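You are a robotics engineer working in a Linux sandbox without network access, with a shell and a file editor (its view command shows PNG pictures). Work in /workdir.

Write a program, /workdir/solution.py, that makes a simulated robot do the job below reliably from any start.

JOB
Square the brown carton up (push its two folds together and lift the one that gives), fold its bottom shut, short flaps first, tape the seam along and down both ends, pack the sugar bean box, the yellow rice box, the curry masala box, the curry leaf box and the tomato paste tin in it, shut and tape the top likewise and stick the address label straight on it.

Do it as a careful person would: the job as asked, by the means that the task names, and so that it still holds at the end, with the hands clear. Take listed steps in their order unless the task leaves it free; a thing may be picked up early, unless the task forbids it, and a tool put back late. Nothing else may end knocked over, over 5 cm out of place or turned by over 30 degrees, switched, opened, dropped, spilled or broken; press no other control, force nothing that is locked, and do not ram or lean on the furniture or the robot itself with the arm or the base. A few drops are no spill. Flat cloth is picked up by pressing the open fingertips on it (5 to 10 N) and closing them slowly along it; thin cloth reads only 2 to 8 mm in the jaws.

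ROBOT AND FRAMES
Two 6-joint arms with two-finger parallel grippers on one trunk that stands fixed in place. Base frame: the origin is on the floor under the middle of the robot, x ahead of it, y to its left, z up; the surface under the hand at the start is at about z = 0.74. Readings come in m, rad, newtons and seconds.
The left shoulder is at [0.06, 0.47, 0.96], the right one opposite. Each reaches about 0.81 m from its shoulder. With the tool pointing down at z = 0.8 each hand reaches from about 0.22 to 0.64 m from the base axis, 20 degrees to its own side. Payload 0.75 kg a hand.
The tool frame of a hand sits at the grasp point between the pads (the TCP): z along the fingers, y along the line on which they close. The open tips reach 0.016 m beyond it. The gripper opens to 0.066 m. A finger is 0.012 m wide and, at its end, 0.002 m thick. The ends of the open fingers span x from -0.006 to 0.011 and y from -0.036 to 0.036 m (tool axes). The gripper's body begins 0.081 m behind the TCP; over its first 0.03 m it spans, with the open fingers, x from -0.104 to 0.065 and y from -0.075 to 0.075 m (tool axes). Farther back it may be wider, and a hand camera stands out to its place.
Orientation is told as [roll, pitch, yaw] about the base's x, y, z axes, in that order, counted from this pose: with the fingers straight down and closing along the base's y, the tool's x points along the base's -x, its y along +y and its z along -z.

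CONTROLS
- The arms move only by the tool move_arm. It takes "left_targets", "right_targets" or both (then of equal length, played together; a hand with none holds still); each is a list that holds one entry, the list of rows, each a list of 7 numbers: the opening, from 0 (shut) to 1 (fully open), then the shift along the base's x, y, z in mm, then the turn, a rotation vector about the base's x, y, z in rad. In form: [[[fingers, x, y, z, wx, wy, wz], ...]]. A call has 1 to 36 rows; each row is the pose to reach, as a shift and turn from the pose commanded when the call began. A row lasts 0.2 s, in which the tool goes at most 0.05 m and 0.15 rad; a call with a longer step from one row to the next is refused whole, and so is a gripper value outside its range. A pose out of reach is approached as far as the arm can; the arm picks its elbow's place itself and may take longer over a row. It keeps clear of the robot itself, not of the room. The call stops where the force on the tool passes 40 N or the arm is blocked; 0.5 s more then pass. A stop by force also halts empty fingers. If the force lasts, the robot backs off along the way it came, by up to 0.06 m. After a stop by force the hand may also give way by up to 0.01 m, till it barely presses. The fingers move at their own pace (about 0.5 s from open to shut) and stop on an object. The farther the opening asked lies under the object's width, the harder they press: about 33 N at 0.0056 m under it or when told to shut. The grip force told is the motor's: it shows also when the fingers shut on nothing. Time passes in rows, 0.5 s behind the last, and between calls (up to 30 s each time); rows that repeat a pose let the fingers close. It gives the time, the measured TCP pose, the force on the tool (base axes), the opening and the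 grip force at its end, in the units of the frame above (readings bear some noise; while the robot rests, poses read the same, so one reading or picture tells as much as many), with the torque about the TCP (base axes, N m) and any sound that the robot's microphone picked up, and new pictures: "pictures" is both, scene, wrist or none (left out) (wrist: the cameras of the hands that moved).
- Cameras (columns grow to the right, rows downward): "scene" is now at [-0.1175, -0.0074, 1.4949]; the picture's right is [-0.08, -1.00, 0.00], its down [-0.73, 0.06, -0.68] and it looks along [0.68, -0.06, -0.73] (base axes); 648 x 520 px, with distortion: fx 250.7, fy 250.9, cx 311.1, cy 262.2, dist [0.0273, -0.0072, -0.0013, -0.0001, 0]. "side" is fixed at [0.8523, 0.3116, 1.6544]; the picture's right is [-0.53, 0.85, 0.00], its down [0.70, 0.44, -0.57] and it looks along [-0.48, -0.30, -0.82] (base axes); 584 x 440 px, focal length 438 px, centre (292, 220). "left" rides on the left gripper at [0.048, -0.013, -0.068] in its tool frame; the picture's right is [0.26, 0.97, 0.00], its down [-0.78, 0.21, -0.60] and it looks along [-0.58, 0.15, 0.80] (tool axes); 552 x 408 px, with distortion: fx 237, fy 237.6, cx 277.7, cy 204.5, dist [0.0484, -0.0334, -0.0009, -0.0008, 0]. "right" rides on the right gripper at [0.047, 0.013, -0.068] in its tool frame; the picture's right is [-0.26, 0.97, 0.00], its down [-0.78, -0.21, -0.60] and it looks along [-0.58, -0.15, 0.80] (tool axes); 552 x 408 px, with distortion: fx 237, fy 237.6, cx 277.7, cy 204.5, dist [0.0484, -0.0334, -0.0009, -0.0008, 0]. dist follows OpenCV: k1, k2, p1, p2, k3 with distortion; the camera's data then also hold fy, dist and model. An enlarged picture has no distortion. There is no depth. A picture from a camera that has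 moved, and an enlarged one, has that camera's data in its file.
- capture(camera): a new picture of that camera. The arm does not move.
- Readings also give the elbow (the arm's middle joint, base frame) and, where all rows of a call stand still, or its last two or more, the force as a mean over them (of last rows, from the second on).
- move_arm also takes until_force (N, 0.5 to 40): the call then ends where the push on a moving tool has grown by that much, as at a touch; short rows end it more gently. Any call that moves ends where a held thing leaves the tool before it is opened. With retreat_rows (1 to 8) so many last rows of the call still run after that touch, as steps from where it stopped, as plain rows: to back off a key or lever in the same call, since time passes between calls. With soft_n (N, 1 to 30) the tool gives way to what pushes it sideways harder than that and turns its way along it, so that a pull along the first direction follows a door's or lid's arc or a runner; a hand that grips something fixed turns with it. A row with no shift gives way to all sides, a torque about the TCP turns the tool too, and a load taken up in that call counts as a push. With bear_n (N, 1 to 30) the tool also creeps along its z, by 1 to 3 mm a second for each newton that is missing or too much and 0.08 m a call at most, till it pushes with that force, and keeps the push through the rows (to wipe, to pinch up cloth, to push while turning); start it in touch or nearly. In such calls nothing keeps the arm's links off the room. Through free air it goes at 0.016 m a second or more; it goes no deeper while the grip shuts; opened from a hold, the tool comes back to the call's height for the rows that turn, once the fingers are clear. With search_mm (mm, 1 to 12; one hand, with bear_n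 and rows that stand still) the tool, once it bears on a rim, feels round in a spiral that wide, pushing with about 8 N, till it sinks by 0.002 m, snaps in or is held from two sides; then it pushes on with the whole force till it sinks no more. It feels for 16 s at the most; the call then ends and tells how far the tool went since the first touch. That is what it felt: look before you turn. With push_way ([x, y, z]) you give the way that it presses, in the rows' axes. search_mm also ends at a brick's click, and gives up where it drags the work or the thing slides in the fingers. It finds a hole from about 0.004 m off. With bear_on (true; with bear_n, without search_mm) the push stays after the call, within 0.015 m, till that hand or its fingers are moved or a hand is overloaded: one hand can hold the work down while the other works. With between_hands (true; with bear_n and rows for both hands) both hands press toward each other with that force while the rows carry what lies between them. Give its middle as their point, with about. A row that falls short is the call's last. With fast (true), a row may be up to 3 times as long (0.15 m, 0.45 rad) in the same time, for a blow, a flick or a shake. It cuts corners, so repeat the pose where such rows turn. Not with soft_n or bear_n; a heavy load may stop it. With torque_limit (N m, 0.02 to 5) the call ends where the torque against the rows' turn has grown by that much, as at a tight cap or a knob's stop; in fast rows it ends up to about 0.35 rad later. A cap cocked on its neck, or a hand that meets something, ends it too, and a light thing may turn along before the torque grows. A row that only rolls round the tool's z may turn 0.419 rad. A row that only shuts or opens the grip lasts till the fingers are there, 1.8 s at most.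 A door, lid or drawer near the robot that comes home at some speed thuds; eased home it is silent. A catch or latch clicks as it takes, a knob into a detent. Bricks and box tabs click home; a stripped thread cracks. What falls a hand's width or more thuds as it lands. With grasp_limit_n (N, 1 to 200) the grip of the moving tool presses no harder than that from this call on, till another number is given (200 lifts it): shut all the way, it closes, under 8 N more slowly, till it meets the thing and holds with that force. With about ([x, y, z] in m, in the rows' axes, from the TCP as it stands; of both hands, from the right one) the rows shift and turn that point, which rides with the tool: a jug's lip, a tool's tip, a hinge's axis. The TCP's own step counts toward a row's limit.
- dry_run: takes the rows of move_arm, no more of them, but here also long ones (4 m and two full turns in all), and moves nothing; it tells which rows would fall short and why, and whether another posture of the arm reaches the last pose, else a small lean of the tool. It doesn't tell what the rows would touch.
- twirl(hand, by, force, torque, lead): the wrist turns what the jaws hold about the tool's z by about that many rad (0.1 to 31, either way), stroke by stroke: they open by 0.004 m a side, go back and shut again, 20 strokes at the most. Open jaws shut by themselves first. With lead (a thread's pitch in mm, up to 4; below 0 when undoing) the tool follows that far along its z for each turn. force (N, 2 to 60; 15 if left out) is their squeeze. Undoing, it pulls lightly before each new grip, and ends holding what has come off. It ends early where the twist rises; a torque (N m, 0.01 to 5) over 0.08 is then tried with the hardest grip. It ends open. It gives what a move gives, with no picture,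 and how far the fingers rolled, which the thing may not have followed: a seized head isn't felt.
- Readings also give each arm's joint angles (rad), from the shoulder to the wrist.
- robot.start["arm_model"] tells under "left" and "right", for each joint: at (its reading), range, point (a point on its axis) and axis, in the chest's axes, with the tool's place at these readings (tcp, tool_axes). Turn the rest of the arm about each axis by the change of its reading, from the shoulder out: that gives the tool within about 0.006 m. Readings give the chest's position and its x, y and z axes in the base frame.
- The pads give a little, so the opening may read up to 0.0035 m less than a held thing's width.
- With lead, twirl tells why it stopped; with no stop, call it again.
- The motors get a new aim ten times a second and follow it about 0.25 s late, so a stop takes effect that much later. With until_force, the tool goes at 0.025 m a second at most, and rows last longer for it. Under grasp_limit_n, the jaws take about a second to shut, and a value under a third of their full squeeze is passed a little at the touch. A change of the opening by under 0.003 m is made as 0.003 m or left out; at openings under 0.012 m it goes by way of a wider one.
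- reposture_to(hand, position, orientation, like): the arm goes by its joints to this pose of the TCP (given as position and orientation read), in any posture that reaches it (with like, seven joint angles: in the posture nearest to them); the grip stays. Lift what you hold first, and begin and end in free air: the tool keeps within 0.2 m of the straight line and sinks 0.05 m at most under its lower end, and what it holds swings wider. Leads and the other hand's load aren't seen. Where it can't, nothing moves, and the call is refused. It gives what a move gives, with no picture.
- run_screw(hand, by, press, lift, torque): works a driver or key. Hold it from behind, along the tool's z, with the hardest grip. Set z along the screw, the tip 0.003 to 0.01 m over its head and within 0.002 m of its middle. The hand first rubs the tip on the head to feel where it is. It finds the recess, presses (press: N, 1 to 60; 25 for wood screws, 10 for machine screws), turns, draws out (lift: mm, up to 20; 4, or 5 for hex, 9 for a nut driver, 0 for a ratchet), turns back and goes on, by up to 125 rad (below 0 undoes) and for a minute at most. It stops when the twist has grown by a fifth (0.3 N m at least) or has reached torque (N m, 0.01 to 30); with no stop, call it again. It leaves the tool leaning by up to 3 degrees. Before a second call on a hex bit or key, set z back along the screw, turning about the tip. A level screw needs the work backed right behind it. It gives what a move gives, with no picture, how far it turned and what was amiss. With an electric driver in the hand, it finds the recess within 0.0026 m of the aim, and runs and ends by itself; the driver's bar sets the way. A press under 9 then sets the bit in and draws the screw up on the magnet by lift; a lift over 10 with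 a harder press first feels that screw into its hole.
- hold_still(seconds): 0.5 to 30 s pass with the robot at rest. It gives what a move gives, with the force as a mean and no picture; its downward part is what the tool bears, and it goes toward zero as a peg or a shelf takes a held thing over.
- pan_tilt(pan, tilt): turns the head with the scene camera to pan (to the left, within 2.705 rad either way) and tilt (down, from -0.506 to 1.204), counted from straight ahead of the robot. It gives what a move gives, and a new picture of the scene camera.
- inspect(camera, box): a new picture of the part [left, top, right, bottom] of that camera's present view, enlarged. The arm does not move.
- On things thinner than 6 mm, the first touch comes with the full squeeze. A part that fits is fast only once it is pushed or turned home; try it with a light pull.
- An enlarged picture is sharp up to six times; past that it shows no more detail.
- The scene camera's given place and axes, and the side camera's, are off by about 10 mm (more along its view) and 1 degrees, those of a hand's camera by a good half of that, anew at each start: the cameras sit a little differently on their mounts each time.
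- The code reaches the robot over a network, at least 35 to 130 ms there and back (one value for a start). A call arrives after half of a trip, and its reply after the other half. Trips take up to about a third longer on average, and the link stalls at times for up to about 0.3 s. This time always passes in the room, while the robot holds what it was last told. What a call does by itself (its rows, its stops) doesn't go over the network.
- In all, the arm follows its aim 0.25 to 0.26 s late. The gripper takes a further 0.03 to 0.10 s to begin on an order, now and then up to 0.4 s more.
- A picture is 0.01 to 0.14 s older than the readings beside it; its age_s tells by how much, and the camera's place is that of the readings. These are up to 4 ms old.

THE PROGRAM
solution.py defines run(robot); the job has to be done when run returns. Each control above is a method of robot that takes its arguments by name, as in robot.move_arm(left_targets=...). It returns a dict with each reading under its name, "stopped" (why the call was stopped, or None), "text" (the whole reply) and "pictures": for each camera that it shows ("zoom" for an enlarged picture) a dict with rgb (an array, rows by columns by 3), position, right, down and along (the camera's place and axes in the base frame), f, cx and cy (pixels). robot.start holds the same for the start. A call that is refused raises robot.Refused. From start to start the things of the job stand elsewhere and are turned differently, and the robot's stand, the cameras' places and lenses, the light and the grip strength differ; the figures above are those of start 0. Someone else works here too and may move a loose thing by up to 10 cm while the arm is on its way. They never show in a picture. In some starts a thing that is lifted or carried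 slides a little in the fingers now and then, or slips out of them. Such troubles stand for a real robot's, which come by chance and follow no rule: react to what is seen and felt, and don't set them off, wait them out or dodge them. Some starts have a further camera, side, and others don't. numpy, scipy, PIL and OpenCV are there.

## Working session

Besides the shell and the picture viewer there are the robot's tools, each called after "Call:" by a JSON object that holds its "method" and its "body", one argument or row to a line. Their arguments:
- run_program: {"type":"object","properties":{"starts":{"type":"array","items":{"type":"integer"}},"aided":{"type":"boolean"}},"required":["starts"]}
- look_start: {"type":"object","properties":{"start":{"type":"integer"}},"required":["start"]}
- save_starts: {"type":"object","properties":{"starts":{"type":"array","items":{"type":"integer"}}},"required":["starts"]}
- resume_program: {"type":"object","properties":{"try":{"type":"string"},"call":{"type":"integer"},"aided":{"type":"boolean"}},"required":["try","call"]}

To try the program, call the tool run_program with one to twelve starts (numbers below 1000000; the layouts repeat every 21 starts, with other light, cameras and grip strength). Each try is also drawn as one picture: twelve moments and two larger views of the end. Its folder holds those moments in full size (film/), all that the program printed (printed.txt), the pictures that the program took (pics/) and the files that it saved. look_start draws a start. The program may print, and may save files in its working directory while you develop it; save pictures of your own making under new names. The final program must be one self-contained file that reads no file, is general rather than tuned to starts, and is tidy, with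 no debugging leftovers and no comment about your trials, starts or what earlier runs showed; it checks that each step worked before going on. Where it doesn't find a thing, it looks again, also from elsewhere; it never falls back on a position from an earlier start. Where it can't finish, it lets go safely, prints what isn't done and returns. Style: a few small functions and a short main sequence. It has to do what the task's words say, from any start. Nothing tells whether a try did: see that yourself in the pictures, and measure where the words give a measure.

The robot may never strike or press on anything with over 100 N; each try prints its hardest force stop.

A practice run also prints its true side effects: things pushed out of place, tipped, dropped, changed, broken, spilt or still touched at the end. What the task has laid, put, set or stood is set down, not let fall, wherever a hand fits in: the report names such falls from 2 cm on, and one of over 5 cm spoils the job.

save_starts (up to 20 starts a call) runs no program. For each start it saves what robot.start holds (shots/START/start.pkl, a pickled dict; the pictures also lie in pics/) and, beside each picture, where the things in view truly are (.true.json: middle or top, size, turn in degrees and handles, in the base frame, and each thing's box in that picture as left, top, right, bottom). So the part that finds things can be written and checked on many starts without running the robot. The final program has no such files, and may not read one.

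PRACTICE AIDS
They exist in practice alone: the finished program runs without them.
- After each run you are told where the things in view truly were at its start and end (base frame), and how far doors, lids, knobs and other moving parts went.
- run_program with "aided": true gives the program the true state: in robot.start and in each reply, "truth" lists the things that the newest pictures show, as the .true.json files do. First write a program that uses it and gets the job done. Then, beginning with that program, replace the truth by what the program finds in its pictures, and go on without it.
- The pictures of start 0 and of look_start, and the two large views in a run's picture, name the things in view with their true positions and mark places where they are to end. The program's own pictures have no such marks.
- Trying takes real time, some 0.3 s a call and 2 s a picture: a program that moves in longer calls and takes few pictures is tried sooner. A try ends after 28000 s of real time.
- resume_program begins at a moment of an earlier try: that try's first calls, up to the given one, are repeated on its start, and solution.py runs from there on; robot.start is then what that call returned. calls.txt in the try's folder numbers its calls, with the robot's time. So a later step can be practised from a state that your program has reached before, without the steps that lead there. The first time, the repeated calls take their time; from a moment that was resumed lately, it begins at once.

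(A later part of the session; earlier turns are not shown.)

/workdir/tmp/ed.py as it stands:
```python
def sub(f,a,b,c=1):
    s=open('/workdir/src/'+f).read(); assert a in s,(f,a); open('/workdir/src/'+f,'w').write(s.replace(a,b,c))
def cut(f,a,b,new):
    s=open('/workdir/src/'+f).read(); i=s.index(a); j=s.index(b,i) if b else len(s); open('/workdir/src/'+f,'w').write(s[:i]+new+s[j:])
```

Call:
{"method": "run_program", "body": {
  "starts": [4,9,10,15,16,17],
  "aided": true
}}

```text
start 4: the program ran to its end; ended at 181 s after 153 calls; force stops 5, the hardest at 42 N; side effects: none; picture: runs/077_start4/film.png
truly, at the start (base frame, m): sugar bean box middle [0.268, 0.277, 0.761], turned 145.0 degrees; brown carton inside top [0.298, -0.04, 0.828], turned -70.0 degrees; yellow rice box middle [0.376, 0.425, 0.761], turned -30.0 degrees; curry masala box middle [0.588, 0.07, 0.755], turned 70.0 degrees; curry leaf box middle [0.427, 0.285, 0.754], turned -133.0 degrees; tomato paste tin middle [0.271, -0.335, 0.759], turned -90.0 degrees; address label middle [0.56, 0.312, 0.815], turned -76.0 degrees; label feeder middle [0.586, 0.318, 0.777], turned -76.0 degrees; brown carton left bottom flap middle [0.243, -0.022, 0.749], turned to 0.0 degrees (shut 90.0, open 0.0); brown carton front bottom flap middle [0.251, -0.056, 0.742], turned to 0.0 degrees (shut 90.0, open 0.0); brown carton left wall middle [0.328, 0.008, 0.749], turned to 2.0 degrees (shut 90.0, open 0.0); brown carton back bottom flap middle [0.308, -0.216, 0.752], turned to 0.0 degrees (shut 90.0, open 0.0); brown carton back wall middle [0.397, -0.185, 0.752], turned to 178.0 degrees (shut 90.0, open 0.0); brown carton left top flap middle [0.412, 0.039, 0.749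], turned to 0.0 degrees (shut 90.0, open 0.0); brown carton front top flap middle [0.428, 0.007, 0.742], turned to 0.0 degrees (shut 90.0, open 0.0); brown carton back top flap middle [0.485, -0.153, 0.752], turned to 0.0 degrees (shut 90.0, open 0.0)
truly, at the end (base frame, m): brown carton middle [0.377, 0.037, 0.742], turned -79.0 degrees; sugar bean box middle [0.268, 0.277, 0.761], turned 145.0 degrees; brown carton inside top [0.333, 0.029, 0.828], turned -79.0 degrees; yellow rice box middle [0.376, 0.425, 0.761], turned -30.0 degrees; curry masala box middle [0.588, 0.07, 0.755], turned 70.0 degrees; curry leaf box middle [0.427, 0.285, 0.754], turned -133.0 degrees; tomato paste tin middle [0.271, -0.335, 0.759], turned -90.0 degrees; address label middle [0.56, 0.312, 0.815], turned -76.0 degrees; red tape gun middle [0.378, -0.417, 0.769], turned 9.0 degrees; brown carton right bottom flap middle [0.326, -0.181, 0.745], turned to -0.0 degrees (shut 90.0, open 0.0); label feeder middle [0.586, 0.318, 0.777], turned -76.0 degrees; brown carton back bottom flap middle [0.316, -0.147, 0.752], turned to 0.0 degrees (shut 90.0, open 0.0); brown carton right wall middle [0.415, -0.164, 0.745], turned to 2.0 degrees (shut 90.0, open 0.0); brown carton back wall middle [0.408, -0.13, 0.752], turned to 178.0 degrees (shut 90.0, open 0.0)
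truly, parts that move: brown carton left bottom flap turns from 90 (shut) to 0 (open) degrees: 0 at the start, 0 to 0 on the way, 0 at the end; brown carton front bottom flap turns from 90 (shut) to 0 (open) degrees: 0 at the start, 0 to 0 on the way, 0 at the end; brown carton left wall turns from 90 (shut) to 0 (open) degrees: 2 at the start, 2 to 2 on the way, 2 at the end; brown carton back bottom flap turns from 90 (shut) to 0 (open) degrees: 0 at the start, 0 to 0 on the way, 0 at the end; brown carton back wall turns from 90 (shut) to 0 (open) degrees: 178 at the start, 178 to 178 on the way, 178 at the end; brown carton left top flap turns from 90 (shut) to 0 (open) degrees: 0 at the start, 0 to 0 on the way, 0 at the end; brown carton front top flap turns from 90 (shut) to 0 (open) degrees: 0 at the start, 0 to 0 on the way, -0 at the end; brown carton back top flap turns from 90 (shut) to 0 (open) degrees: 0 at the start, 0 to 0 on the way, 0 at the end

start 9: the program ran to its end; ended at 250 s after 230 calls; force stops 0; side effects: none; picture: runs/077_start9/film.png
truly, at the start (base frame, m): sugar bean box middle [0.403, 0.212, 0.761], turned 164.0 degrees; brown carton inside top [0.455, 0.022, 0.828], turned -96.0 degrees; yellow rice box middle [0.307, 0.378, 0.761], turned 59.0 degrees; curry masala box middle [0.444, 0.353, 0.755], turned -50.0 degrees; curry leaf box middle [0.578, 0.324, 0.754], turned 99.0 degrees; tomato paste tin middle [0.314, -0.283, 0.759], turned -123.0 degrees; address label middle [0.688, 0.211, 0.815], turned -108.0 degrees; brown carton back bottom flap middle [0.387, -0.141, 0.752], turned to 0.0 degrees (shut 90.0, open 0.0); brown carton front bottom flap middle [0.406, 0.028, 0.742], turned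 to 0.0 degrees (shut 90.0, open 0.0); brown carton left bottom flap middle [0.414, 0.062, 0.749], turned to 0.0 degrees (shut 90.0, open 0.0); brown carton back wall middle [0.481, -0.151, 0.752], turned to 178.0 degrees (shut 90.0, open 0.0); brown carton left wall middle [0.503, 0.052, 0.749], turned to 2.0 degrees (shut 90.0, open 0.0); brown carton back top flap middle [0.574, -0.162, 0.752], turned to 0.0 degrees (shut 90.0, open 0.0); red tape gun middle [0.425, -0.352, 0.769], turned 12.0 degrees; brown carton right top flap middle [0.566, -0.196, 0.745], turned to -0.0 degrees (shut 90.0, open 0.0); brown carton front top flap middle [0.593, 0.007, 0.742], turned to 0.0 degrees (shut 90.0, open 0.0)
truly, at the end (base frame, m): brown carton middle [0.497, 0.129, 0.742], turned -103.0 degrees; sugar bean box middle [0.518, 0.422, 0.761], turned 164.0 degrees; brown carton inside top [0.454, 0.139, 0.829], turned -103.0 degrees; yellow rice box middle [0.307, 0.378, 0.761], turned 59.0 degrees; curry masala box middle [0.444, 0.353, 0.755], turned -50.0 degrees; curry leaf box middle [0.578, 0.324, 0.754], turned 99.0 degrees; tomato paste tin middle [0.314, -0.283, 0.759], turned -123.0 degrees; address label middle [0.688, 0.211, 0.815], turned -108.0 degrees; red tape gun middle [0.425, -0.352, 0.769], turned 12.0 degrees; brown carton left bottom flap middle [0.418, 0.184, 0.749], turned to 0.1 degrees (shut 90.0, open 0.0); brown carton front bottom flap middle [0.406, 0.151, 0.742], turned to 0.0 degrees (shut 90.0, open 0.0); brown carton left wall middle [0.505, 0.163, 0.749], turned to 2.0 degrees (shut 90.0, open 0.0)
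truly, parts that move: brown carton back bottom flap turns from 90 (shut) to 0 (open) degrees: 0 at the start, 0 to 0 on the way, 0 at the end; brown carton front bottom flap turns from 90 (shut) to 0 (open) degrees: 0 at the start, 0 to 0 on the way, 0 at the end; brown carton left bottom flap turns from 90 (shut) to 0 (open) degrees: 0 at the start, 0 to 0.1 on the way, 0.1 at the end; brown carton back wall turns from 90 (shut) to 0 (open) degrees: 178 at the start, 169.8 to 178 on the way, 178 at the end; brown carton left wall turns from 90 (shut) to 0 (open) degrees: 2 at the start, 2 to 10.2 on the way, 2 at the end; brown carton back top flap turns from 90 (shut) to 0 (open) degrees: 0 at the start, 0 to 0 on the way, 0 at the end; brown carton right top flap turns from 90 (shut) to 0 (open) degrees: -0 at the start, -0 to 0.1 on the way, 0.1 at the end; brown carton front top flap turns from 90 (shut) to 0 (open) degrees: 0 at the start, 0 to 0 on the way, -0 at the end

start 10: the program crashed; ended at 92 s after 84 calls; force stops 1, the hardest at 44 N; side effects: pk carton back is still touched; pk carton left is still touched; picture: runs/077_start10/film.png
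truly, at the start (base frame, m): brown carton middle [0.336, 0.034, 0.742], turned -99.0 degrees; sugar bean box middle [0.259, 0.241, 0.761], turned 100.0 degrees; brown carton inside top [0.292, 0.041, 0.828], turned -99.0 degrees; yellow rice box middle [0.412, 0.359, 0.761], turned 23.0 degrees; curry masala box middle [0.549, 0.122, 0.755], turned -90.0 degrees; curry leaf box middle [0.425, 0.263, 0.754], turned 8.0 degrees; tomato paste tin middle [0.266, -0.374, 0.759], turned -97.0 degrees; address label middle [0.546, 0.312, 0.815], turned -83.0 degrees; brown carton back wall middle [0.309, -0.133, 0.752], turned to 178.0 degrees (shut 90.0, open 0.0); brown carton back bottom flap middle [0.216, -0.118, 0.752], turned to 0.0 degrees (shut 90.0, open 0.0); brown carton front bottom flap middle [0.243, 0.049, 0.742], turned to 0.0 degrees (shut 90.0, open 0.0); brown carton left wall middle [0.341, 0.069, 0.749], turned to 2.0 degrees (shut 90.0, open 0.0); brown carton left bottom flap middle [0.252, 0.083, 0.749], turned to 0.0 degrees (shut 90.0, open 0.0); brown carton back top flap middle [0.401, -0.148, 0.752], turned to 0.0 degrees (shut 90.0, open 0.0); brown carton front top flap middle [0.428, 0.019, 0.742], turned to 0.0 degrees (shut 90.0, open 0.0); brown carton left top flap middle [0.43, 0.055, 0.749], turned to 0.0 degrees (shut 90.0, open 0.0)
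truly, at the end (base frame, m): brown carton middle [0.337, 0.034, 0.743], turned -99.0 degrees; sugar bean box middle [0.259, 0.241, 0.761], turned 100.0 degrees; brown carton inside top [0.293, 0.041, 0.829], turned -99.0 degrees; yellow rice box middle [0.412, 0.359, 0.761], turned 23.0 degrees; curry masala box middle [0.549, 0.122, 0.755], turned -90.0 degrees; curry leaf box middle [0.425, 0.263, 0.754], turned 8.0 degrees; tomato paste tin middle [0.266, -0.374, 0.759], turned -97.0 degrees; address label middle [0.546, 0.312, 0.815], turned -83.0 degrees; brown carton left wall middle [0.343, 0.069, 0.75], turned to 2.0 degrees (shut 90.0, open 0.0); brown carton back wall middle [0.309, -0.134, 0.751], turned to 178.0 degrees (shut 90.0, open 0.0); brown carton left bottom flap middle [0.254, 0.083, 0.75], turned to 0.0 degrees (shut 90.0, open 0.0); brown carton back bottom flap middle [0.216, -0.118, 0.751], turned to 0.0 degrees (shut 90.0, open 0.0); brown carton front bottom flap middle [0.244, 0.049, 0.743], turned to 0.0 degrees (shut 90.0, open 0.0); brown carton left top flap middle [0.432, 0.054, 0.75], turned to -0.0 degrees (shut 90.0, open 0.0); brown carton back top flap middle [0.402, -0.149, 0.751], turned to -0.0 degrees (shut 90.0, open 0.0); brown carton front top flap middle [0.43, 0.019, 0.743], turned to 0.0 degrees (shut 90.0, open 0.0)
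truly, parts that move: brown carton back wall turns from 90 (shut) to 0 (open) degrees: 178 at the start, 178 to 178 on the way, 178 at the end; brown carton back bottom flap turns from 90 (shut) to 0 (open) degrees: 0 at the start, 0 to 0 on the way, 0 at the end; brown carton front bottom flap turns from 90 (shut) to 0 (open) degrees: 0 at the start, 0 to 0 on the way, 0 at the end; brown carton left wall turns from 90 (shut) to 0 (open) degrees: 2 at the start, 2 to 2 on the way, 2 at the end; brown carton left bottom flap turns from 90 (shut) to 0 (open) degrees: 0 at the start, 0 to 0 on the way, 0 at the end; brown carton back top flap turns from 90 (shut) to 0 (open) degrees: 0 at the start, 0 to 0 on the way, -0 at the end; brown carton front top flap turns from 90 (shut) to 0 (open) degrees: 0 at the start, 0 to 0 on the way, 0 at the end; brown carton left top flap turns from 90 (shut) to 0 (open) degrees: 0 at the start, 0 to 0 on the way, -0 at the end
Traceback (most recent call last):
  File "solution.py", line 2076, in run
    job=go(robot,None,0); trials(job,((0.018,0.003),(0.018,0.005),(0.018,0.001),(0.018,0.007),(0.018,0.003)))
                          ~~~~~~^^^^^^^^^^^^^^^^^^^^^^^^^^^^^^^^^^^^^^^^^^^^^^^^^^^^^^^^^^^^^^^^^^^^^^^^^^^^^
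  File "solution.py", line 2065, in trials
    rig=job.rig; make_room(job)
                 ~~~~~~~~~^^^^^
  File "solution.py", line 1054, in make_room
    rig.move({arm: way[1:2] for arm, way in ways.items()}, speed=0.04); rig.show('press')  #D
    ~~~~~~~~^^^^^^^^^^^^^^^^^^^^^^^^^^^^^^^^^^^^^^^^^^^^^^^^^^^^^^^^^^
  File "solution.py", line 352, in move
    self.play(rows, **options)
    ~~~~~~~~~^^^^^^^^^^^^^^^^^
  File "solution.py", line 335, in play
    raise Failed(reply['stopped'] or 'a pose was out of reach')
<run_path>.Failed: stopped in row 5 (right hand): the force on the tool passed its limit at 44 N (the readings are from after the stop); the commanded pose is now the measured one

start 15: the program ran to its end; ended at 287 s after 243 calls; force stops 0; side effects: none; picture: runs/077_start15/film.png
truly, at the start (base frame, m): brown carton middle [0.5, -0.039, 0.742], turned -83.0 degrees; sugar bean box middle [0.371, 0.172, 0.761], turned 0.0 degrees; brown carton inside top [0.455, -0.044, 0.828], turned -83.0 degrees; yellow rice box middle [0.377, 0.255, 0.761], turned 5.0 degrees; curry masala box middle [0.526, 0.137, 0.755], turned 1.0 degrees; curry leaf box middle [0.51, 0.327, 0.754], turned 44.0 degrees; tomato paste tin middle [0.352, -0.362, 0.759], turned -66.0 degrees; address label middle [0.7, 0.152, 0.815], turned -80.0 degrees; brown carton left bottom flap middle [0.406, -0.015, 0.749], turned to 0.0 degrees (shut 90.0, open 0.0); brown carton front bottom flap middle [0.406, -0.05, 0.742], turned to 0.0 degrees (shut 90.0, open 0.0); brown carton back bottom flap middle [0.427, -0.219, 0.752], turned to 0.0 degrees (shut 90.0, open 0.0); brown carton left wall middle [0.495, -0.004, 0.749], turned to 2.0 degrees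 (shut 90.0, open 0.0); brown carton back wall middle [0.52, -0.208, 0.752], turned to 178.0 degrees (shut 90.0, open 0.0); brown carton left top flap middle [0.585, 0.007, 0.749], turned to 0.0 degrees (shut 90.0, open 0.0); brown carton front top flap middle [0.593, -0.028, 0.742], turned to 0.0 degrees (shut 90.0, open 0.0); brown carton back top flap middle [0.613, -0.196, 0.752], turned to 0.0 degrees (shut 90.0, open 0.0)
truly, at the end (base frame, m): brown carton middle [0.516, 0.027, 0.742], turned -90.0 degrees; sugar bean box middle [0.371, 0.172, 0.761], turned 0.0 degrees; brown carton inside top [0.472, 0.027, 0.828], turned -90.0 degrees; yellow rice box middle [0.377, 0.255, 0.761], turned 5.0 degrees; curry masala box middle [0.402, 0.376, 0.755], turned 1.0 degrees; curry leaf box middle [0.51, 0.327, 0.754], turned 44.0 degrees; tomato paste tin middle [0.352, -0.362, 0.759], turned -66.0 degrees; address label middle [0.7, 0.152, 0.815], turned -80.0 degrees; red tape gun middle [0.579, -0.408, 0.769], turned 12.0 degrees; brown carton right bottom flap middle [0.425, -0.178, 0.745], turned to -0.0 degrees (shut 90.0, open 0.0); brown carton back bottom flap middle [0.422, -0.143, 0.752], turned to 0.0 degrees (shut 90.0, open 0.0); brown carton back wall middle [0.515, -0.143, 0.752], turned to 178.0 degrees (shut 90.0, open 0.0)
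truly, parts that move: brown carton left bottom flap turns from 90 (shut) to 0 (open) degrees: 0 at the start, 0 to 0.1 on the way, 0.1 at the end; brown carton front bottom flap turns from 90 (shut) to 0 (open) degrees: 0 at the start, 0 to 0 on the way, 0 at the end; brown carton back bottom flap turns from 90 (shut) to 0 (open) degrees: 0 at the start, 0 to 0 on the way, 0 at the end; brown carton left wall turns from 90 (shut) to 0 (open) degrees: 2 at the start, 2 to 13.7 on the way, 2 at the end; brown carton back wall turns from 90 (shut) to 0 (open) degrees: 178 at the start, 166.3 to 178 on the way, 178 at the end; brown carton left top flap turns from 90 (shut) to 0 (open) degrees: 0 at the start, 0 to 0 on the way, 0 at the end; brown carton front top flap turns from 90 (shut) to 0 (open) degrees: 0 at the start, 0 to 0 on the way, 0 at the end; brown carton back top flap turns from 90 (shut) to 0 (open) degrees: 0 at the start, 0 to 0 on the way, 0 at the end

start 16: the program ran to its end; ended at 365 s after 284 calls; force stops 0; side effects: none; picture: runs/077_start16/film.png
truly, at the start (base frame, m): brown carton middle [0.426, 0.072, 0.742], turned -91.0 degrees; sugar bean box middle [0.374, 0.28, 0.761], turned -72.0 degrees; brown carton inside top [0.381, 0.072, 0.828], turned -91.0 degrees; yellow rice box middle [0.278, 0.45, 0.761], turned 132.0 degrees; curry masala box middle [0.662, 0.176, 0.755], turned 43.0 degrees; curry leaf box middle [0.512, 0.318, 0.754], turned 59.0 degrees; tomato paste tin middle [0.231, -0.127, 0.759], turned 149.0 degrees; address label middle [0.618, 0.316, 0.815], turned -78.0 degrees; brown carton back bottom flap middle [0.33, -0.097, 0.752], turned to 0.0 degrees (shut 90.0, open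 0.0); brown carton front bottom flap middle [0.332, 0.073, 0.742], turned to 0.0 degrees (shut 90.0, open 0.0); brown carton left bottom flap middle [0.336, 0.108, 0.749], turned to 0.0 degrees (shut 90.0, open 0.0); brown carton back wall middle [0.424, -0.098, 0.752], turned to 178.0 degrees (shut 90.0, open 0.0); brown carton left wall middle [0.426, 0.107, 0.749], turned to 2.0 degrees (shut 90.0, open 0.0); brown carton back top flap middle [0.517, -0.1, 0.752], turned to 0.0 degrees (shut 90.0, open 0.0); brown carton front top flap middle [0.52, 0.07, 0.742], turned to 0.0 degrees (shut 90.0, open 0.0); brown carton left top flap middle [0.516, 0.106, 0.749], turned to 0.0 degrees (shut 90.0, open 0.0)
truly, at the end (base frame, m): brown carton middle [0.407, 0.119, 0.742], turned -93.0 degrees; sugar bean box middle [0.395, 0.356, 0.761], turned -73.0 degrees; brown carton inside top [0.363, 0.122, 0.829], turned -93.0 degrees; yellow rice box middle [0.278, 0.45, 0.761], turned 132.0 degrees; curry masala box middle [0.662, 0.176, 0.755], turned 43.0 degrees; curry leaf box middle [0.512, 0.318, 0.754], turned 59.0 degrees; tomato paste tin middle [0.33, -0.423, 0.759], turned 150.0 degrees; address label middle [0.618, 0.316, 0.815], turned -78.0 degrees; red tape gun middle [0.39, -0.341, 0.769], turned 6.0 degrees; brown carton left bottom flap middle [0.32, 0.16, 0.749], turned to 0.0 degrees (shut 90.0, open 0.0); brown carton left wall middle [0.409, 0.154, 0.749], turned to 2.0 degrees (shut 90.0, open 0.0); brown carton front bottom flap middle [0.314, 0.125, 0.742], turned to -0.0 degrees (shut 90.0, open 0.0); label feeder middle [0.643, 0.321, 0.777], turned -78.0 degrees; brown carton left top flap middle [0.499, 0.149, 0.749], turned to 0.0 degrees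 (shut 90.0, open 0.0)
truly, parts that move: brown carton back bottom flap turns from 90 (shut) to 0 (open) degrees: 0 at the start, 0 to 0 on the way, 0 at the end; brown carton front bottom flap turns from 90 (shut) to 0 (open) degrees: 0 at the start, 0 to 0 on the way, -0 at the end; brown carton left bottom flap turns from 90 (shut) to 0 (open) degrees: 0 at the start, 0 to 0 on the way, 0 at the end; brown carton back wall turns from 90 (shut) to 0 (open) degrees: 178 at the start, 168.9 to 178 on the way, 178 at the end; brown carton left wall turns from 90 (shut) to 0 (open) degrees: 2 at the start, 2 to 11.1 on the way, 2 at the end; brown carton back top flap turns from 90 (shut) to 0 (open) degrees: 0 at the start, 0 to 0 on the way, 0 at the end; brown carton front top flap turns from 90 (shut) to 0 (open) degrees: 0 at the start, 0 to 0 on the way, 0 at the end; brown carton left top flap turns from 90 (shut) to 0 (open) degrees: 0 at the start, 0 to 0 on the way, 0 at the end

start 17: the program ran to its end; ended at 217 s after 159 calls; force stops 5, the hardest at 50 N; side effects: none; picture: runs/077_start17/film.png
truly, at the start (base frame, m): brown carton middle [0.344, 0.074, 0.742], turned -91.0 degrees; sugar bean box middle [0.3, 0.341, 0.761], turned -34.0 degrees; brown carton inside top [0.299, 0.075, 0.828], turned -91.0 degrees; yellow rice box middle [0.273, 0.48, 0.761], turned -105.0 degrees; curry masala box middle [0.382, 0.482, 0.755], turned -92.0 degrees; curry leaf box middle [0.431, 0.358, 0.754], turned 75.0 degrees; tomato paste tin middle [0.231, -0.248, 0.759], turned 164.0 degrees; address label middle [0.606, 0.322, 0.815], turned -69.0 degrees; brown carton front bottom flap middle [0.25, 0.076, 0.742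], turned to 0.0 degrees (shut 90.0, open 0.0); brown carton left bottom flap middle [0.255, 0.111, 0.749], turned to 0.0 degrees (shut 90.0, open 0.0); brown carton back bottom flap middle [0.247, -0.094, 0.752], turned to 0.0 degrees (shut 90.0, open 0.0); brown carton left wall middle [0.345, 0.109, 0.749], turned to 2.0 degrees (shut 90.0, open 0.0); brown carton back wall middle [0.34, -0.096, 0.752], turned to 178.0 degrees (shut 90.0, open 0.0); brown carton front top flap middle [0.438, 0.072, 0.742], turned to 0.0 degrees (shut 90.0, open 0.0); brown carton left top flap middle [0.435, 0.107, 0.749], turned to 0.0 degrees (shut 90.0, open 0.0); brown carton back top flap middle [0.434, -0.098, 0.752], turned to 0.0 degrees (shut 90.0, open 0.0)
truly, at the end (base frame, m): brown carton middle [0.344, 0.074, 0.742], turned -91.0 degrees; sugar bean box middle [0.3, 0.341, 0.761], turned -34.0 degrees; brown carton inside top [0.299, 0.075, 0.828], turned -91.0 degrees; yellow rice box middle [0.273, 0.48, 0.761], turned -105.0 degrees; curry masala box middle [0.382, 0.482, 0.755], turned -92.0 degrees; curry leaf box middle [0.431, 0.358, 0.754], turned 75.0 degrees; tomato paste tin middle [0.231, -0.248, 0.759], turned 164.0 degrees; address label middle [0.606, 0.322, 0.815], turned -69.0 degrees; red tape gun middle [0.476, -0.277, 0.769], turned 15.0 degrees; label feeder middle [0.63, 0.331, 0.777], turned -69.0 degrees; brown carton right wall middle [0.34, -0.131, 0.745], turned to 2.0 degrees (shut 90.0, open 0.0); brown carton right bottom flap middle [0.25, -0.129, 0.745], turned to -0.0 degrees (shut 90.0, open 0.0); brown carton right top flap middle [0.43, -0.133, 0.745], turned to -0.0 degrees (shut 90.0, open 0.0); brown carton left wall middle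 [0.345, 0.109, 0.749], turned to 2.0 degrees (shut 90.0, open 0.0); brown carton left bottom flap middle [0.255, 0.111, 0.749], turned to 0.0 degrees (shut 90.0, open 0.0); brown carton back wall middle [0.34, -0.096, 0.752], turned to 178.0 degrees (shut 90.0, open 0.0)
truly, parts that move: brown carton front bottom flap turns from 90 (shut) to 0 (open) degrees: 0 at the start, 0 to 0 on the way, 0 at the end; brown carton left bottom flap turns from 90 (shut) to 0 (open) degrees: 0 at the start, 0 to 0 on the way, 0 at the end; brown carton back bottom flap turns from 90 (shut) to 0 (open) degrees: 0 at the start, 0 to 0 on the way, 0 at the end; brown carton left wall turns from 90 (shut) to 0 (open) degrees: 2 at the start, 2 to 2 on the way, 2 at the end; brown carton back wall turns from 90 (shut) to 0 (open) degrees: 178 at the start, 178 to 178 on the way, 178 at the end; brown carton front top flap turns from 90 (shut) to 0 (open) degrees: 0 at the start, 0 to 0 on the way, 0 at the end; brown carton left top flap turns from 90 (shut) to 0 (open) degrees: 0 at the start, 0 to 0 on the way, 0 at the end; brown carton back top flap turns from 90 (shut) to 0 (open) degrees: 0 at the start, 0 to 0 on the way, 0 at the end
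```

```bash
cd /workdir; for s in 4 9 15 16 17; do echo == $s; grep -E "TRIAL|room|slid|press|TROUBLE" runs/077_start$s/log.txt | cut -c1-130; done; echo; grep -B12 "TRIAL (0.018, 0.003)" runs/077_start9/log.txt | cut -c1-120 | head -30; grep -c "slide_flat" src/d_erect.py
```

```text
== 4
room [ 0.3701 -0.1041 -1.2204] [ 0.02    0.06   -0.1745] []
[84] press l p[0.299 0.03  0.765] dp[-1  0  9] dR[-0.4  0.2 -0.1] f[-8 11 18] w0.0 q[1.1 0.6 1.7 0.1 0.5 2.9]
[84] press r p[ 0.402 -0.251  0.767] dp[-1  1 10] dR[ 0.4 -0.1  0.4] f[-7 -6 27] w0.0 q[0.4 0.5 1.9 0.4 0.7 1.3]
slid [ 0.0042 -0.0014  0.0155]
TRIAL 0.018 0.003 failed stopped in row 1 (left hand): the force on the tool passed its limit at 40 N (th
TRIAL 0.018 0.005 failed stopped in row 1 (left hand): the force on the tool passed its limit at 42 N (th
TRIAL 0.018 0.001 failed stopped in row 1 (left hand): the force on the tool passed its limit at 40 N (th
TRIAL 0.018 0.007 failed stopped in row 2 (left hand): the force on the tool passed its limit at 40 N (th
TRIAL 0.018 0.003 failed stopped in row 2 (left hand): the force on the tool passed its limit at 42 N (th
== 9
room [ 0.4916 -0.0683 -1.6848] [-0.04    0.06   -0.0873] ['sugar bean box']
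[96] press l p[0.49  0.082 0.768] dp[ 1 -1 12] dR[-0.5 -0.4 -0.1] f[-9 11 15] w0.0 q[0.7 0.9 1.1 0.3 1.  2. ]
[96] press r p[ 0.454 -0.215  0.769] dp[-1  0 12] dR[ 0.2 -0.   0.5] f[-12 -11  26] w0.0 q[0.5 0.6 1.7 0.4 0.7 1.9]
slid [ 0.0037 -0.0037 -0.0059]
TRIAL (0.018, 0.003) 0.0007 10.1
TRIAL 0.018 0.005 failed the fingers slid over the folds
TRIAL (0.018, 0.001) 0.0006 10.2
TRIAL 0.018 0.007 failed the fingers slid over the folds
TRIAL (0.018, 0.003) 0.0003 9.1
== 15
room [ 0.5062 -0.1187 -1.4424] [ 0.      0.02   -0.0873] ['curry masala box']
[81] TROUBLE the curry masala box was not where it had been seen set_aside:1762 pick:1726
[111] press l p[0.465 0.028 0.764] dp[-2  1  7] dR[ 0.1  0.1 -0.3] f[-13  14  16] w0.0 q[0.8 1.  1.  0.2 0.9 2.4]
[111] press r p[ 0.507 -0.27   0.768] dp[ 1  0 11] dR[ 0.3 -0.4  0.3] f[-8 -7 19] w0.0 q[0.3 0.7 1.5 0.4 0.9 1.5]
slid [ 0.004  -0.0012 -0.0102]
TRIAL (0.018, 0.003) 0.0029 13.6
TRIAL 0.018 0.005 failed the fingers slid over the folds
TRIAL (0.018, 0.001) 0.0028 13.7
TRIAL 0.018 0.007 failed the fingers slid over the folds
TRIAL (0.018, 0.003) 0.0031 13.5
== 16
room [ 0.4295 -0.0092 -1.5792] [-0.04    0.     -0.0873] ['sugar bean box', 'tomato paste tin']
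[153] press l p[0.41  0.141 0.765] dp[-1  0  8] dR[-0.   0.1 -0.3] f[-8 10 17] w0.0 q[0.7 0.6 1.7 0.4 0.7 1.9]
[153] press r p[ 0.409 -0.158  0.768] dp[ 0  1 12] dR[ 0.4 -0.2  0.2] f[ -9 -11  27] w0.0 q[0.6 0.6 1.8 0.4 0.6 1.9]
slid [0.0067 0.0004 0.0003]
TRIAL (0.018, 0.003) 0.0013 10.4
TRIAL 0.018 0.005 failed the fingers slid over the folds
TRIAL (0.018, 0.001) 0.0014 10.1
TRIAL 0.018 0.007 failed the fingers slid over the folds
TRIAL (0.018, 0.003) 0.0018 11.1
== 17
room [ 0.3408 -0.0098 -1.5869] [0. 0. 0.] []
slid [ 0.     -0.0001 -0.0003]
TRIAL 0.018 0.003 failed stopped in row 5 (left hand): the force on the tool passed its limit at 43 N (th
TRIAL 0.018 0.005 failed stopped in row 3 (left hand): the force on the tool passed its limit at 46 N (th
TRIAL 0.018 0.001 failed stopped in row 2 (right hand): the force on the tool passed its limit at 50 N (t
TRIAL 0.018 0.007 failed stopped in row 5 (left hand): the force on the tool passed its limit at 40 N (th
TRIAL 0.018 0.003 failed stopped in row 5 (left hand): the force on the tool passed its limit at 40 N (th

still flat 0.0002 1.0
[107] down l p[0.481 0.217 0.757] dp[-2  0  3] dR[ 0.2  0.1 -0.2] f[-9  6 11] w0.0 q[0.4 0.7 1.5 0.4 0.8 1.6]
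[107] down r p[ 0.386 -0.231  0.757] dp[-2  1  4] dR[-0.   0.2  0.2] f[-9 -7 18] w0.0 q[0.5 0.5 2.  0.5 0.5 1.9]
0.0037 0.0005 [-0.0036  0.0002  0.0031] [-8.4  7.6 11.3] [-3.9 -2.9  2.3]
0.0048 0.0007 [-0.0011  0.0004 -0.0007] [-7.7  9.1 11.9] [-4.  -2.5  2.7]
0.0046 0.0006 [ 0.0002  0.0004 -0.0007] [-6.   7.5  8.7] [-4.  -3.5  2. ]
0.0043 0.0013 [ 0.0005  0.0004 -0.0003] [-5.9  6.9  8.5] [-4.2 -3.7  1.2]
0.004 0.0034 [ 0.0008  0.0004 -0.0022] [-3.6  7.2  7.3] [-5.7 -7.7  2.3]
0.0051 0.0077 [-0.0003  0.0005 -0.0031] [-2.3  7.1  8.2] [ -5.7 -10.8   1.8]
0.0088 0.0101 [-0.0036  0.0004 -0.0047] [-0.7  9.4 10.4] [ -6.7 -14.    3.7]
0.0132 0.0144 [-0.0045  0.0003 -0.0067] [-4.7 12.2  9.2] [ -8.1 -16.5   1. ]
0.0193 0.017 [-0.006   0.0001 -0.0069] [-4.5 16.8  8.5] [-10.  -22.5   5.3]
TRIAL (0.018, 0.003) 0.0007 10.1
--
[210] down l p[0.508 0.26  0.757] dp[0 2 4] dR[-0.   0.1  0.2] f[-12   6  12] w0.0 q[0.3 0.8 1.5 0.4 0.9 1.5]
[210] down r p[ 0.403 -0.19   0.758] dp[-2 -2  4] dR[-0.2  0.3  0.3] f[-10  -8  16] w0.0 q[0.6 0.6 1.9 0.4 0.5 2.1]
0.0038 0.0009 [-0.0018  0.      0.0037] [-7.4  5.   7. ] [-4.2 -3.4  2.7]
0.0046 0.0005 [-0.0007  0.0003 -0.0002] [-6.1  6.   7.1] [-4.6 -3.1  2.3]
0.005 0.0014 [-0.0004  0.0003 -0.0011] [-5.5  6.5  7.5] [-4.3 -3.5  2.2]
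0.0051 0.0013 [-0.0001  0.0002 -0.0009] [-4.8  5.9  7.4] [-4.1 -3.2  0.3]
0.0049 0.0017 [ 0.0002  0.0002 -0.0012] [-6.6  6.9  8. ] [-4.7 -4.8  1.9]
0.0043 0.0044 [ 0.0008  0.0002 -0.0029] [-5.1  5.4  5.1] [-5.4 -7.2  1.7]
0.0059 0.0084 [-0.0009  0.0002 -0.004 ] [-4.3  7.1  7.4] [ -6.1 -11.1   2.2]
0.0086 0.0115 [-0.0027  0.0002 -0.0062] [-3.   9.   6.8] [ -7.4 -14.7   1.9]
0.0119 0.0166 [-0.0033  0.     -0.0074] [-4.  12.5  9.6] [-10.3 -21.8   4.6]
0.0155 0.0187 [-0.0036 -0.0001 -0.0076] [-4.8 13.6 11.7] [-11.3 -25.3   8. ]
TRIAL (0.018, 0.003) 0.0003 9.1
0
```

```bash
cd /workdir && cut -c1-150 runs/077_start17/log.txt | tail -42; sed -i 's#^def sub(f,a,b,c=1):#def sub(f,a,b,c=1):\n    f=f.replace("src/","")#; s#^def cut(f,a,b,new):#def cut(f,a,b,new):\n    f=f.replace("src/","")#' tmp/ed.py; cut -c1-150 runs/077_start10/log.txt | tail -5
```

```text
still flat 0.0001 0.99
calibration 0.78 24 [ 0.3407 -0.01   -1.5869]
checkpoint 57 finding the carton 69 cpu 5
DONE
room [ 0.3408 -0.0098 -1.5869] [0. 0. 0.] []
slid [ 0.     -0.0001 -0.0003]
[98]  kbf=0 ktf=0 kw=178 lbf=0 ltf=0 lw=2 ([0.344, 0.074, 0.742], -91.0, 0)
still flat 0.0 0.99
[107] down l p[0.321 0.222 0.756] dp[-3  2  2] dR[ 0.4  0.4 -0.2] f[-11  14  24] w0.0 q[0.6 0.4 2.2 0.6 0.4 1.7]
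[107] down r p[ 0.314 -0.239  0.755] dp[-3 -1  1] dR[-0.2  0.2  0.3] f[-6 -7 15] w0.0 q[0.6 0.4 2.3 0.6 0.4 1.6]
[108]  STOP stopped in row 5 (left hand): the force on the tool passed its limit at 43 N (the readings are from after the stop); the commanded
TRIAL 0.018 0.003 failed stopped in row 5 (left hand): the force on the tool passed its limit at 43 N (th
[110]  fbf=0 ftf=0 kbf=0 kw=178 lbf=0 ltf=0 lw=2 ([0.344, 0.074, 0.742], -91.0, 0)
still flat 0.0001 0.99
[119] down l p[0.324 0.221 0.756] dp[-1  2  2] dR[ 0.2  0.  -0.5] f[-10  13  25] w0.0 q[0.6 0.4 2.2 0.6 0.4 1.7]
[119] down r p[ 0.315 -0.243  0.755] dp[-2 -4  1] dR[-0.6  0.4 -0.3] f[-14 -16  31] w0.0 q[0.6 0.4 2.3 0.6 0.4 1.6]
[120]  STOP stopped in row 3 (left hand): the force on the tool passed its limit at 46 N (the readings are from after the stop); the commanded
TRIAL 0.018 0.005 failed stopped in row 3 (left hand): the force on the tool passed its limit at 46 N (th
[122]  fbf=0 kbf=0 ktf=0 kw=178 lbf=0 ltf=0 lw=2 ([0.344, 0.074, 0.742], -91.0, 0)
still flat 0.0001 0.99
[131]  STOP stopped in row 2 (right hand): the force on the tool passed its limit at 50 N (the readings are from after the stop); the commande
TRIAL 0.018 0.001 failed stopped in row 2 (right hand): the force on the tool passed its limit at 50 N (t
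[133]  fbf=0 kbf=0 ktf=0 kw=178 lbf=0 ltf=0 lw=2 ([0.344, 0.074, 0.742], -91.0, 0)
still flat 0.0 0.99
[142] down l p[0.323 0.222 0.756] dp[-2  2  3] dR[ 0.5  0.2 -0.2] f[-8 13 25] w0.0 q[0.6 0.4 2.2 0.6 0.4 1.7]
[142] down r p[ 0.314 -0.243  0.755] dp[-3 -4  1] dR[-0.5  0.4  0.1] f[-9 -9 16] w0.0 q[0.6 0.4 2.3 0.6 0.4 1.6]
[143]  STOP stopped in row 5 (left hand): the force on the tool passed its limit at 40 N (the readings are from after the stop); the commanded
TRIAL 0.018 0.007 failed stopped in row 5 (left hand): the force on the tool passed its limit at 40 N (th
[145]  fbf=0 ftf=0 kbf=0 kw=178 lbf=0 ltf=0 lw=2 ([0.344, 0.074, 0.742], -91.0, 0)
still flat 0.0001 0.99
[154] down l p[0.324 0.223 0.757] dp[0 3 3] dR[0.1 0.1 0. ] f[-8  9 19] w0.0 q[0.6 0.4 2.2 0.6 0.4 1.7]
[154] down r p[ 0.313 -0.241  0.755] dp[-4 -2  1] dR[-0.5  0.6  0.2] f[-13 -16  28] w0.0 q[0.6 0.4 2.3 0.6 0.4 1.6]
[155]  STOP stopped in row 5 (left hand): the force on the tool passed its limit at 40 N (the readings are from after the stop); the commanded
TRIAL 0.018 0.003 failed stopped in row 5 (left hand): the force on the tool passed its limit at 40 N (th
[157]  fbf=0 ftf=0 kbf=0 kw=178 lbf=0 ltf=0 lw=2 ([0.344, 0.074, 0.742], -91.0, 0)
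checkpoint 57 finding the carton 67 cpu 5
DONE
room [ 0.3271 -0.046  -1.7234] [0.04   0.     0.1745] []
still flat 0.0002 0.96
[84]  STOP stopped in row 5 (right hand): the force on the tool passed its limit at 44 N (the readings are from after the stop); the commande
```

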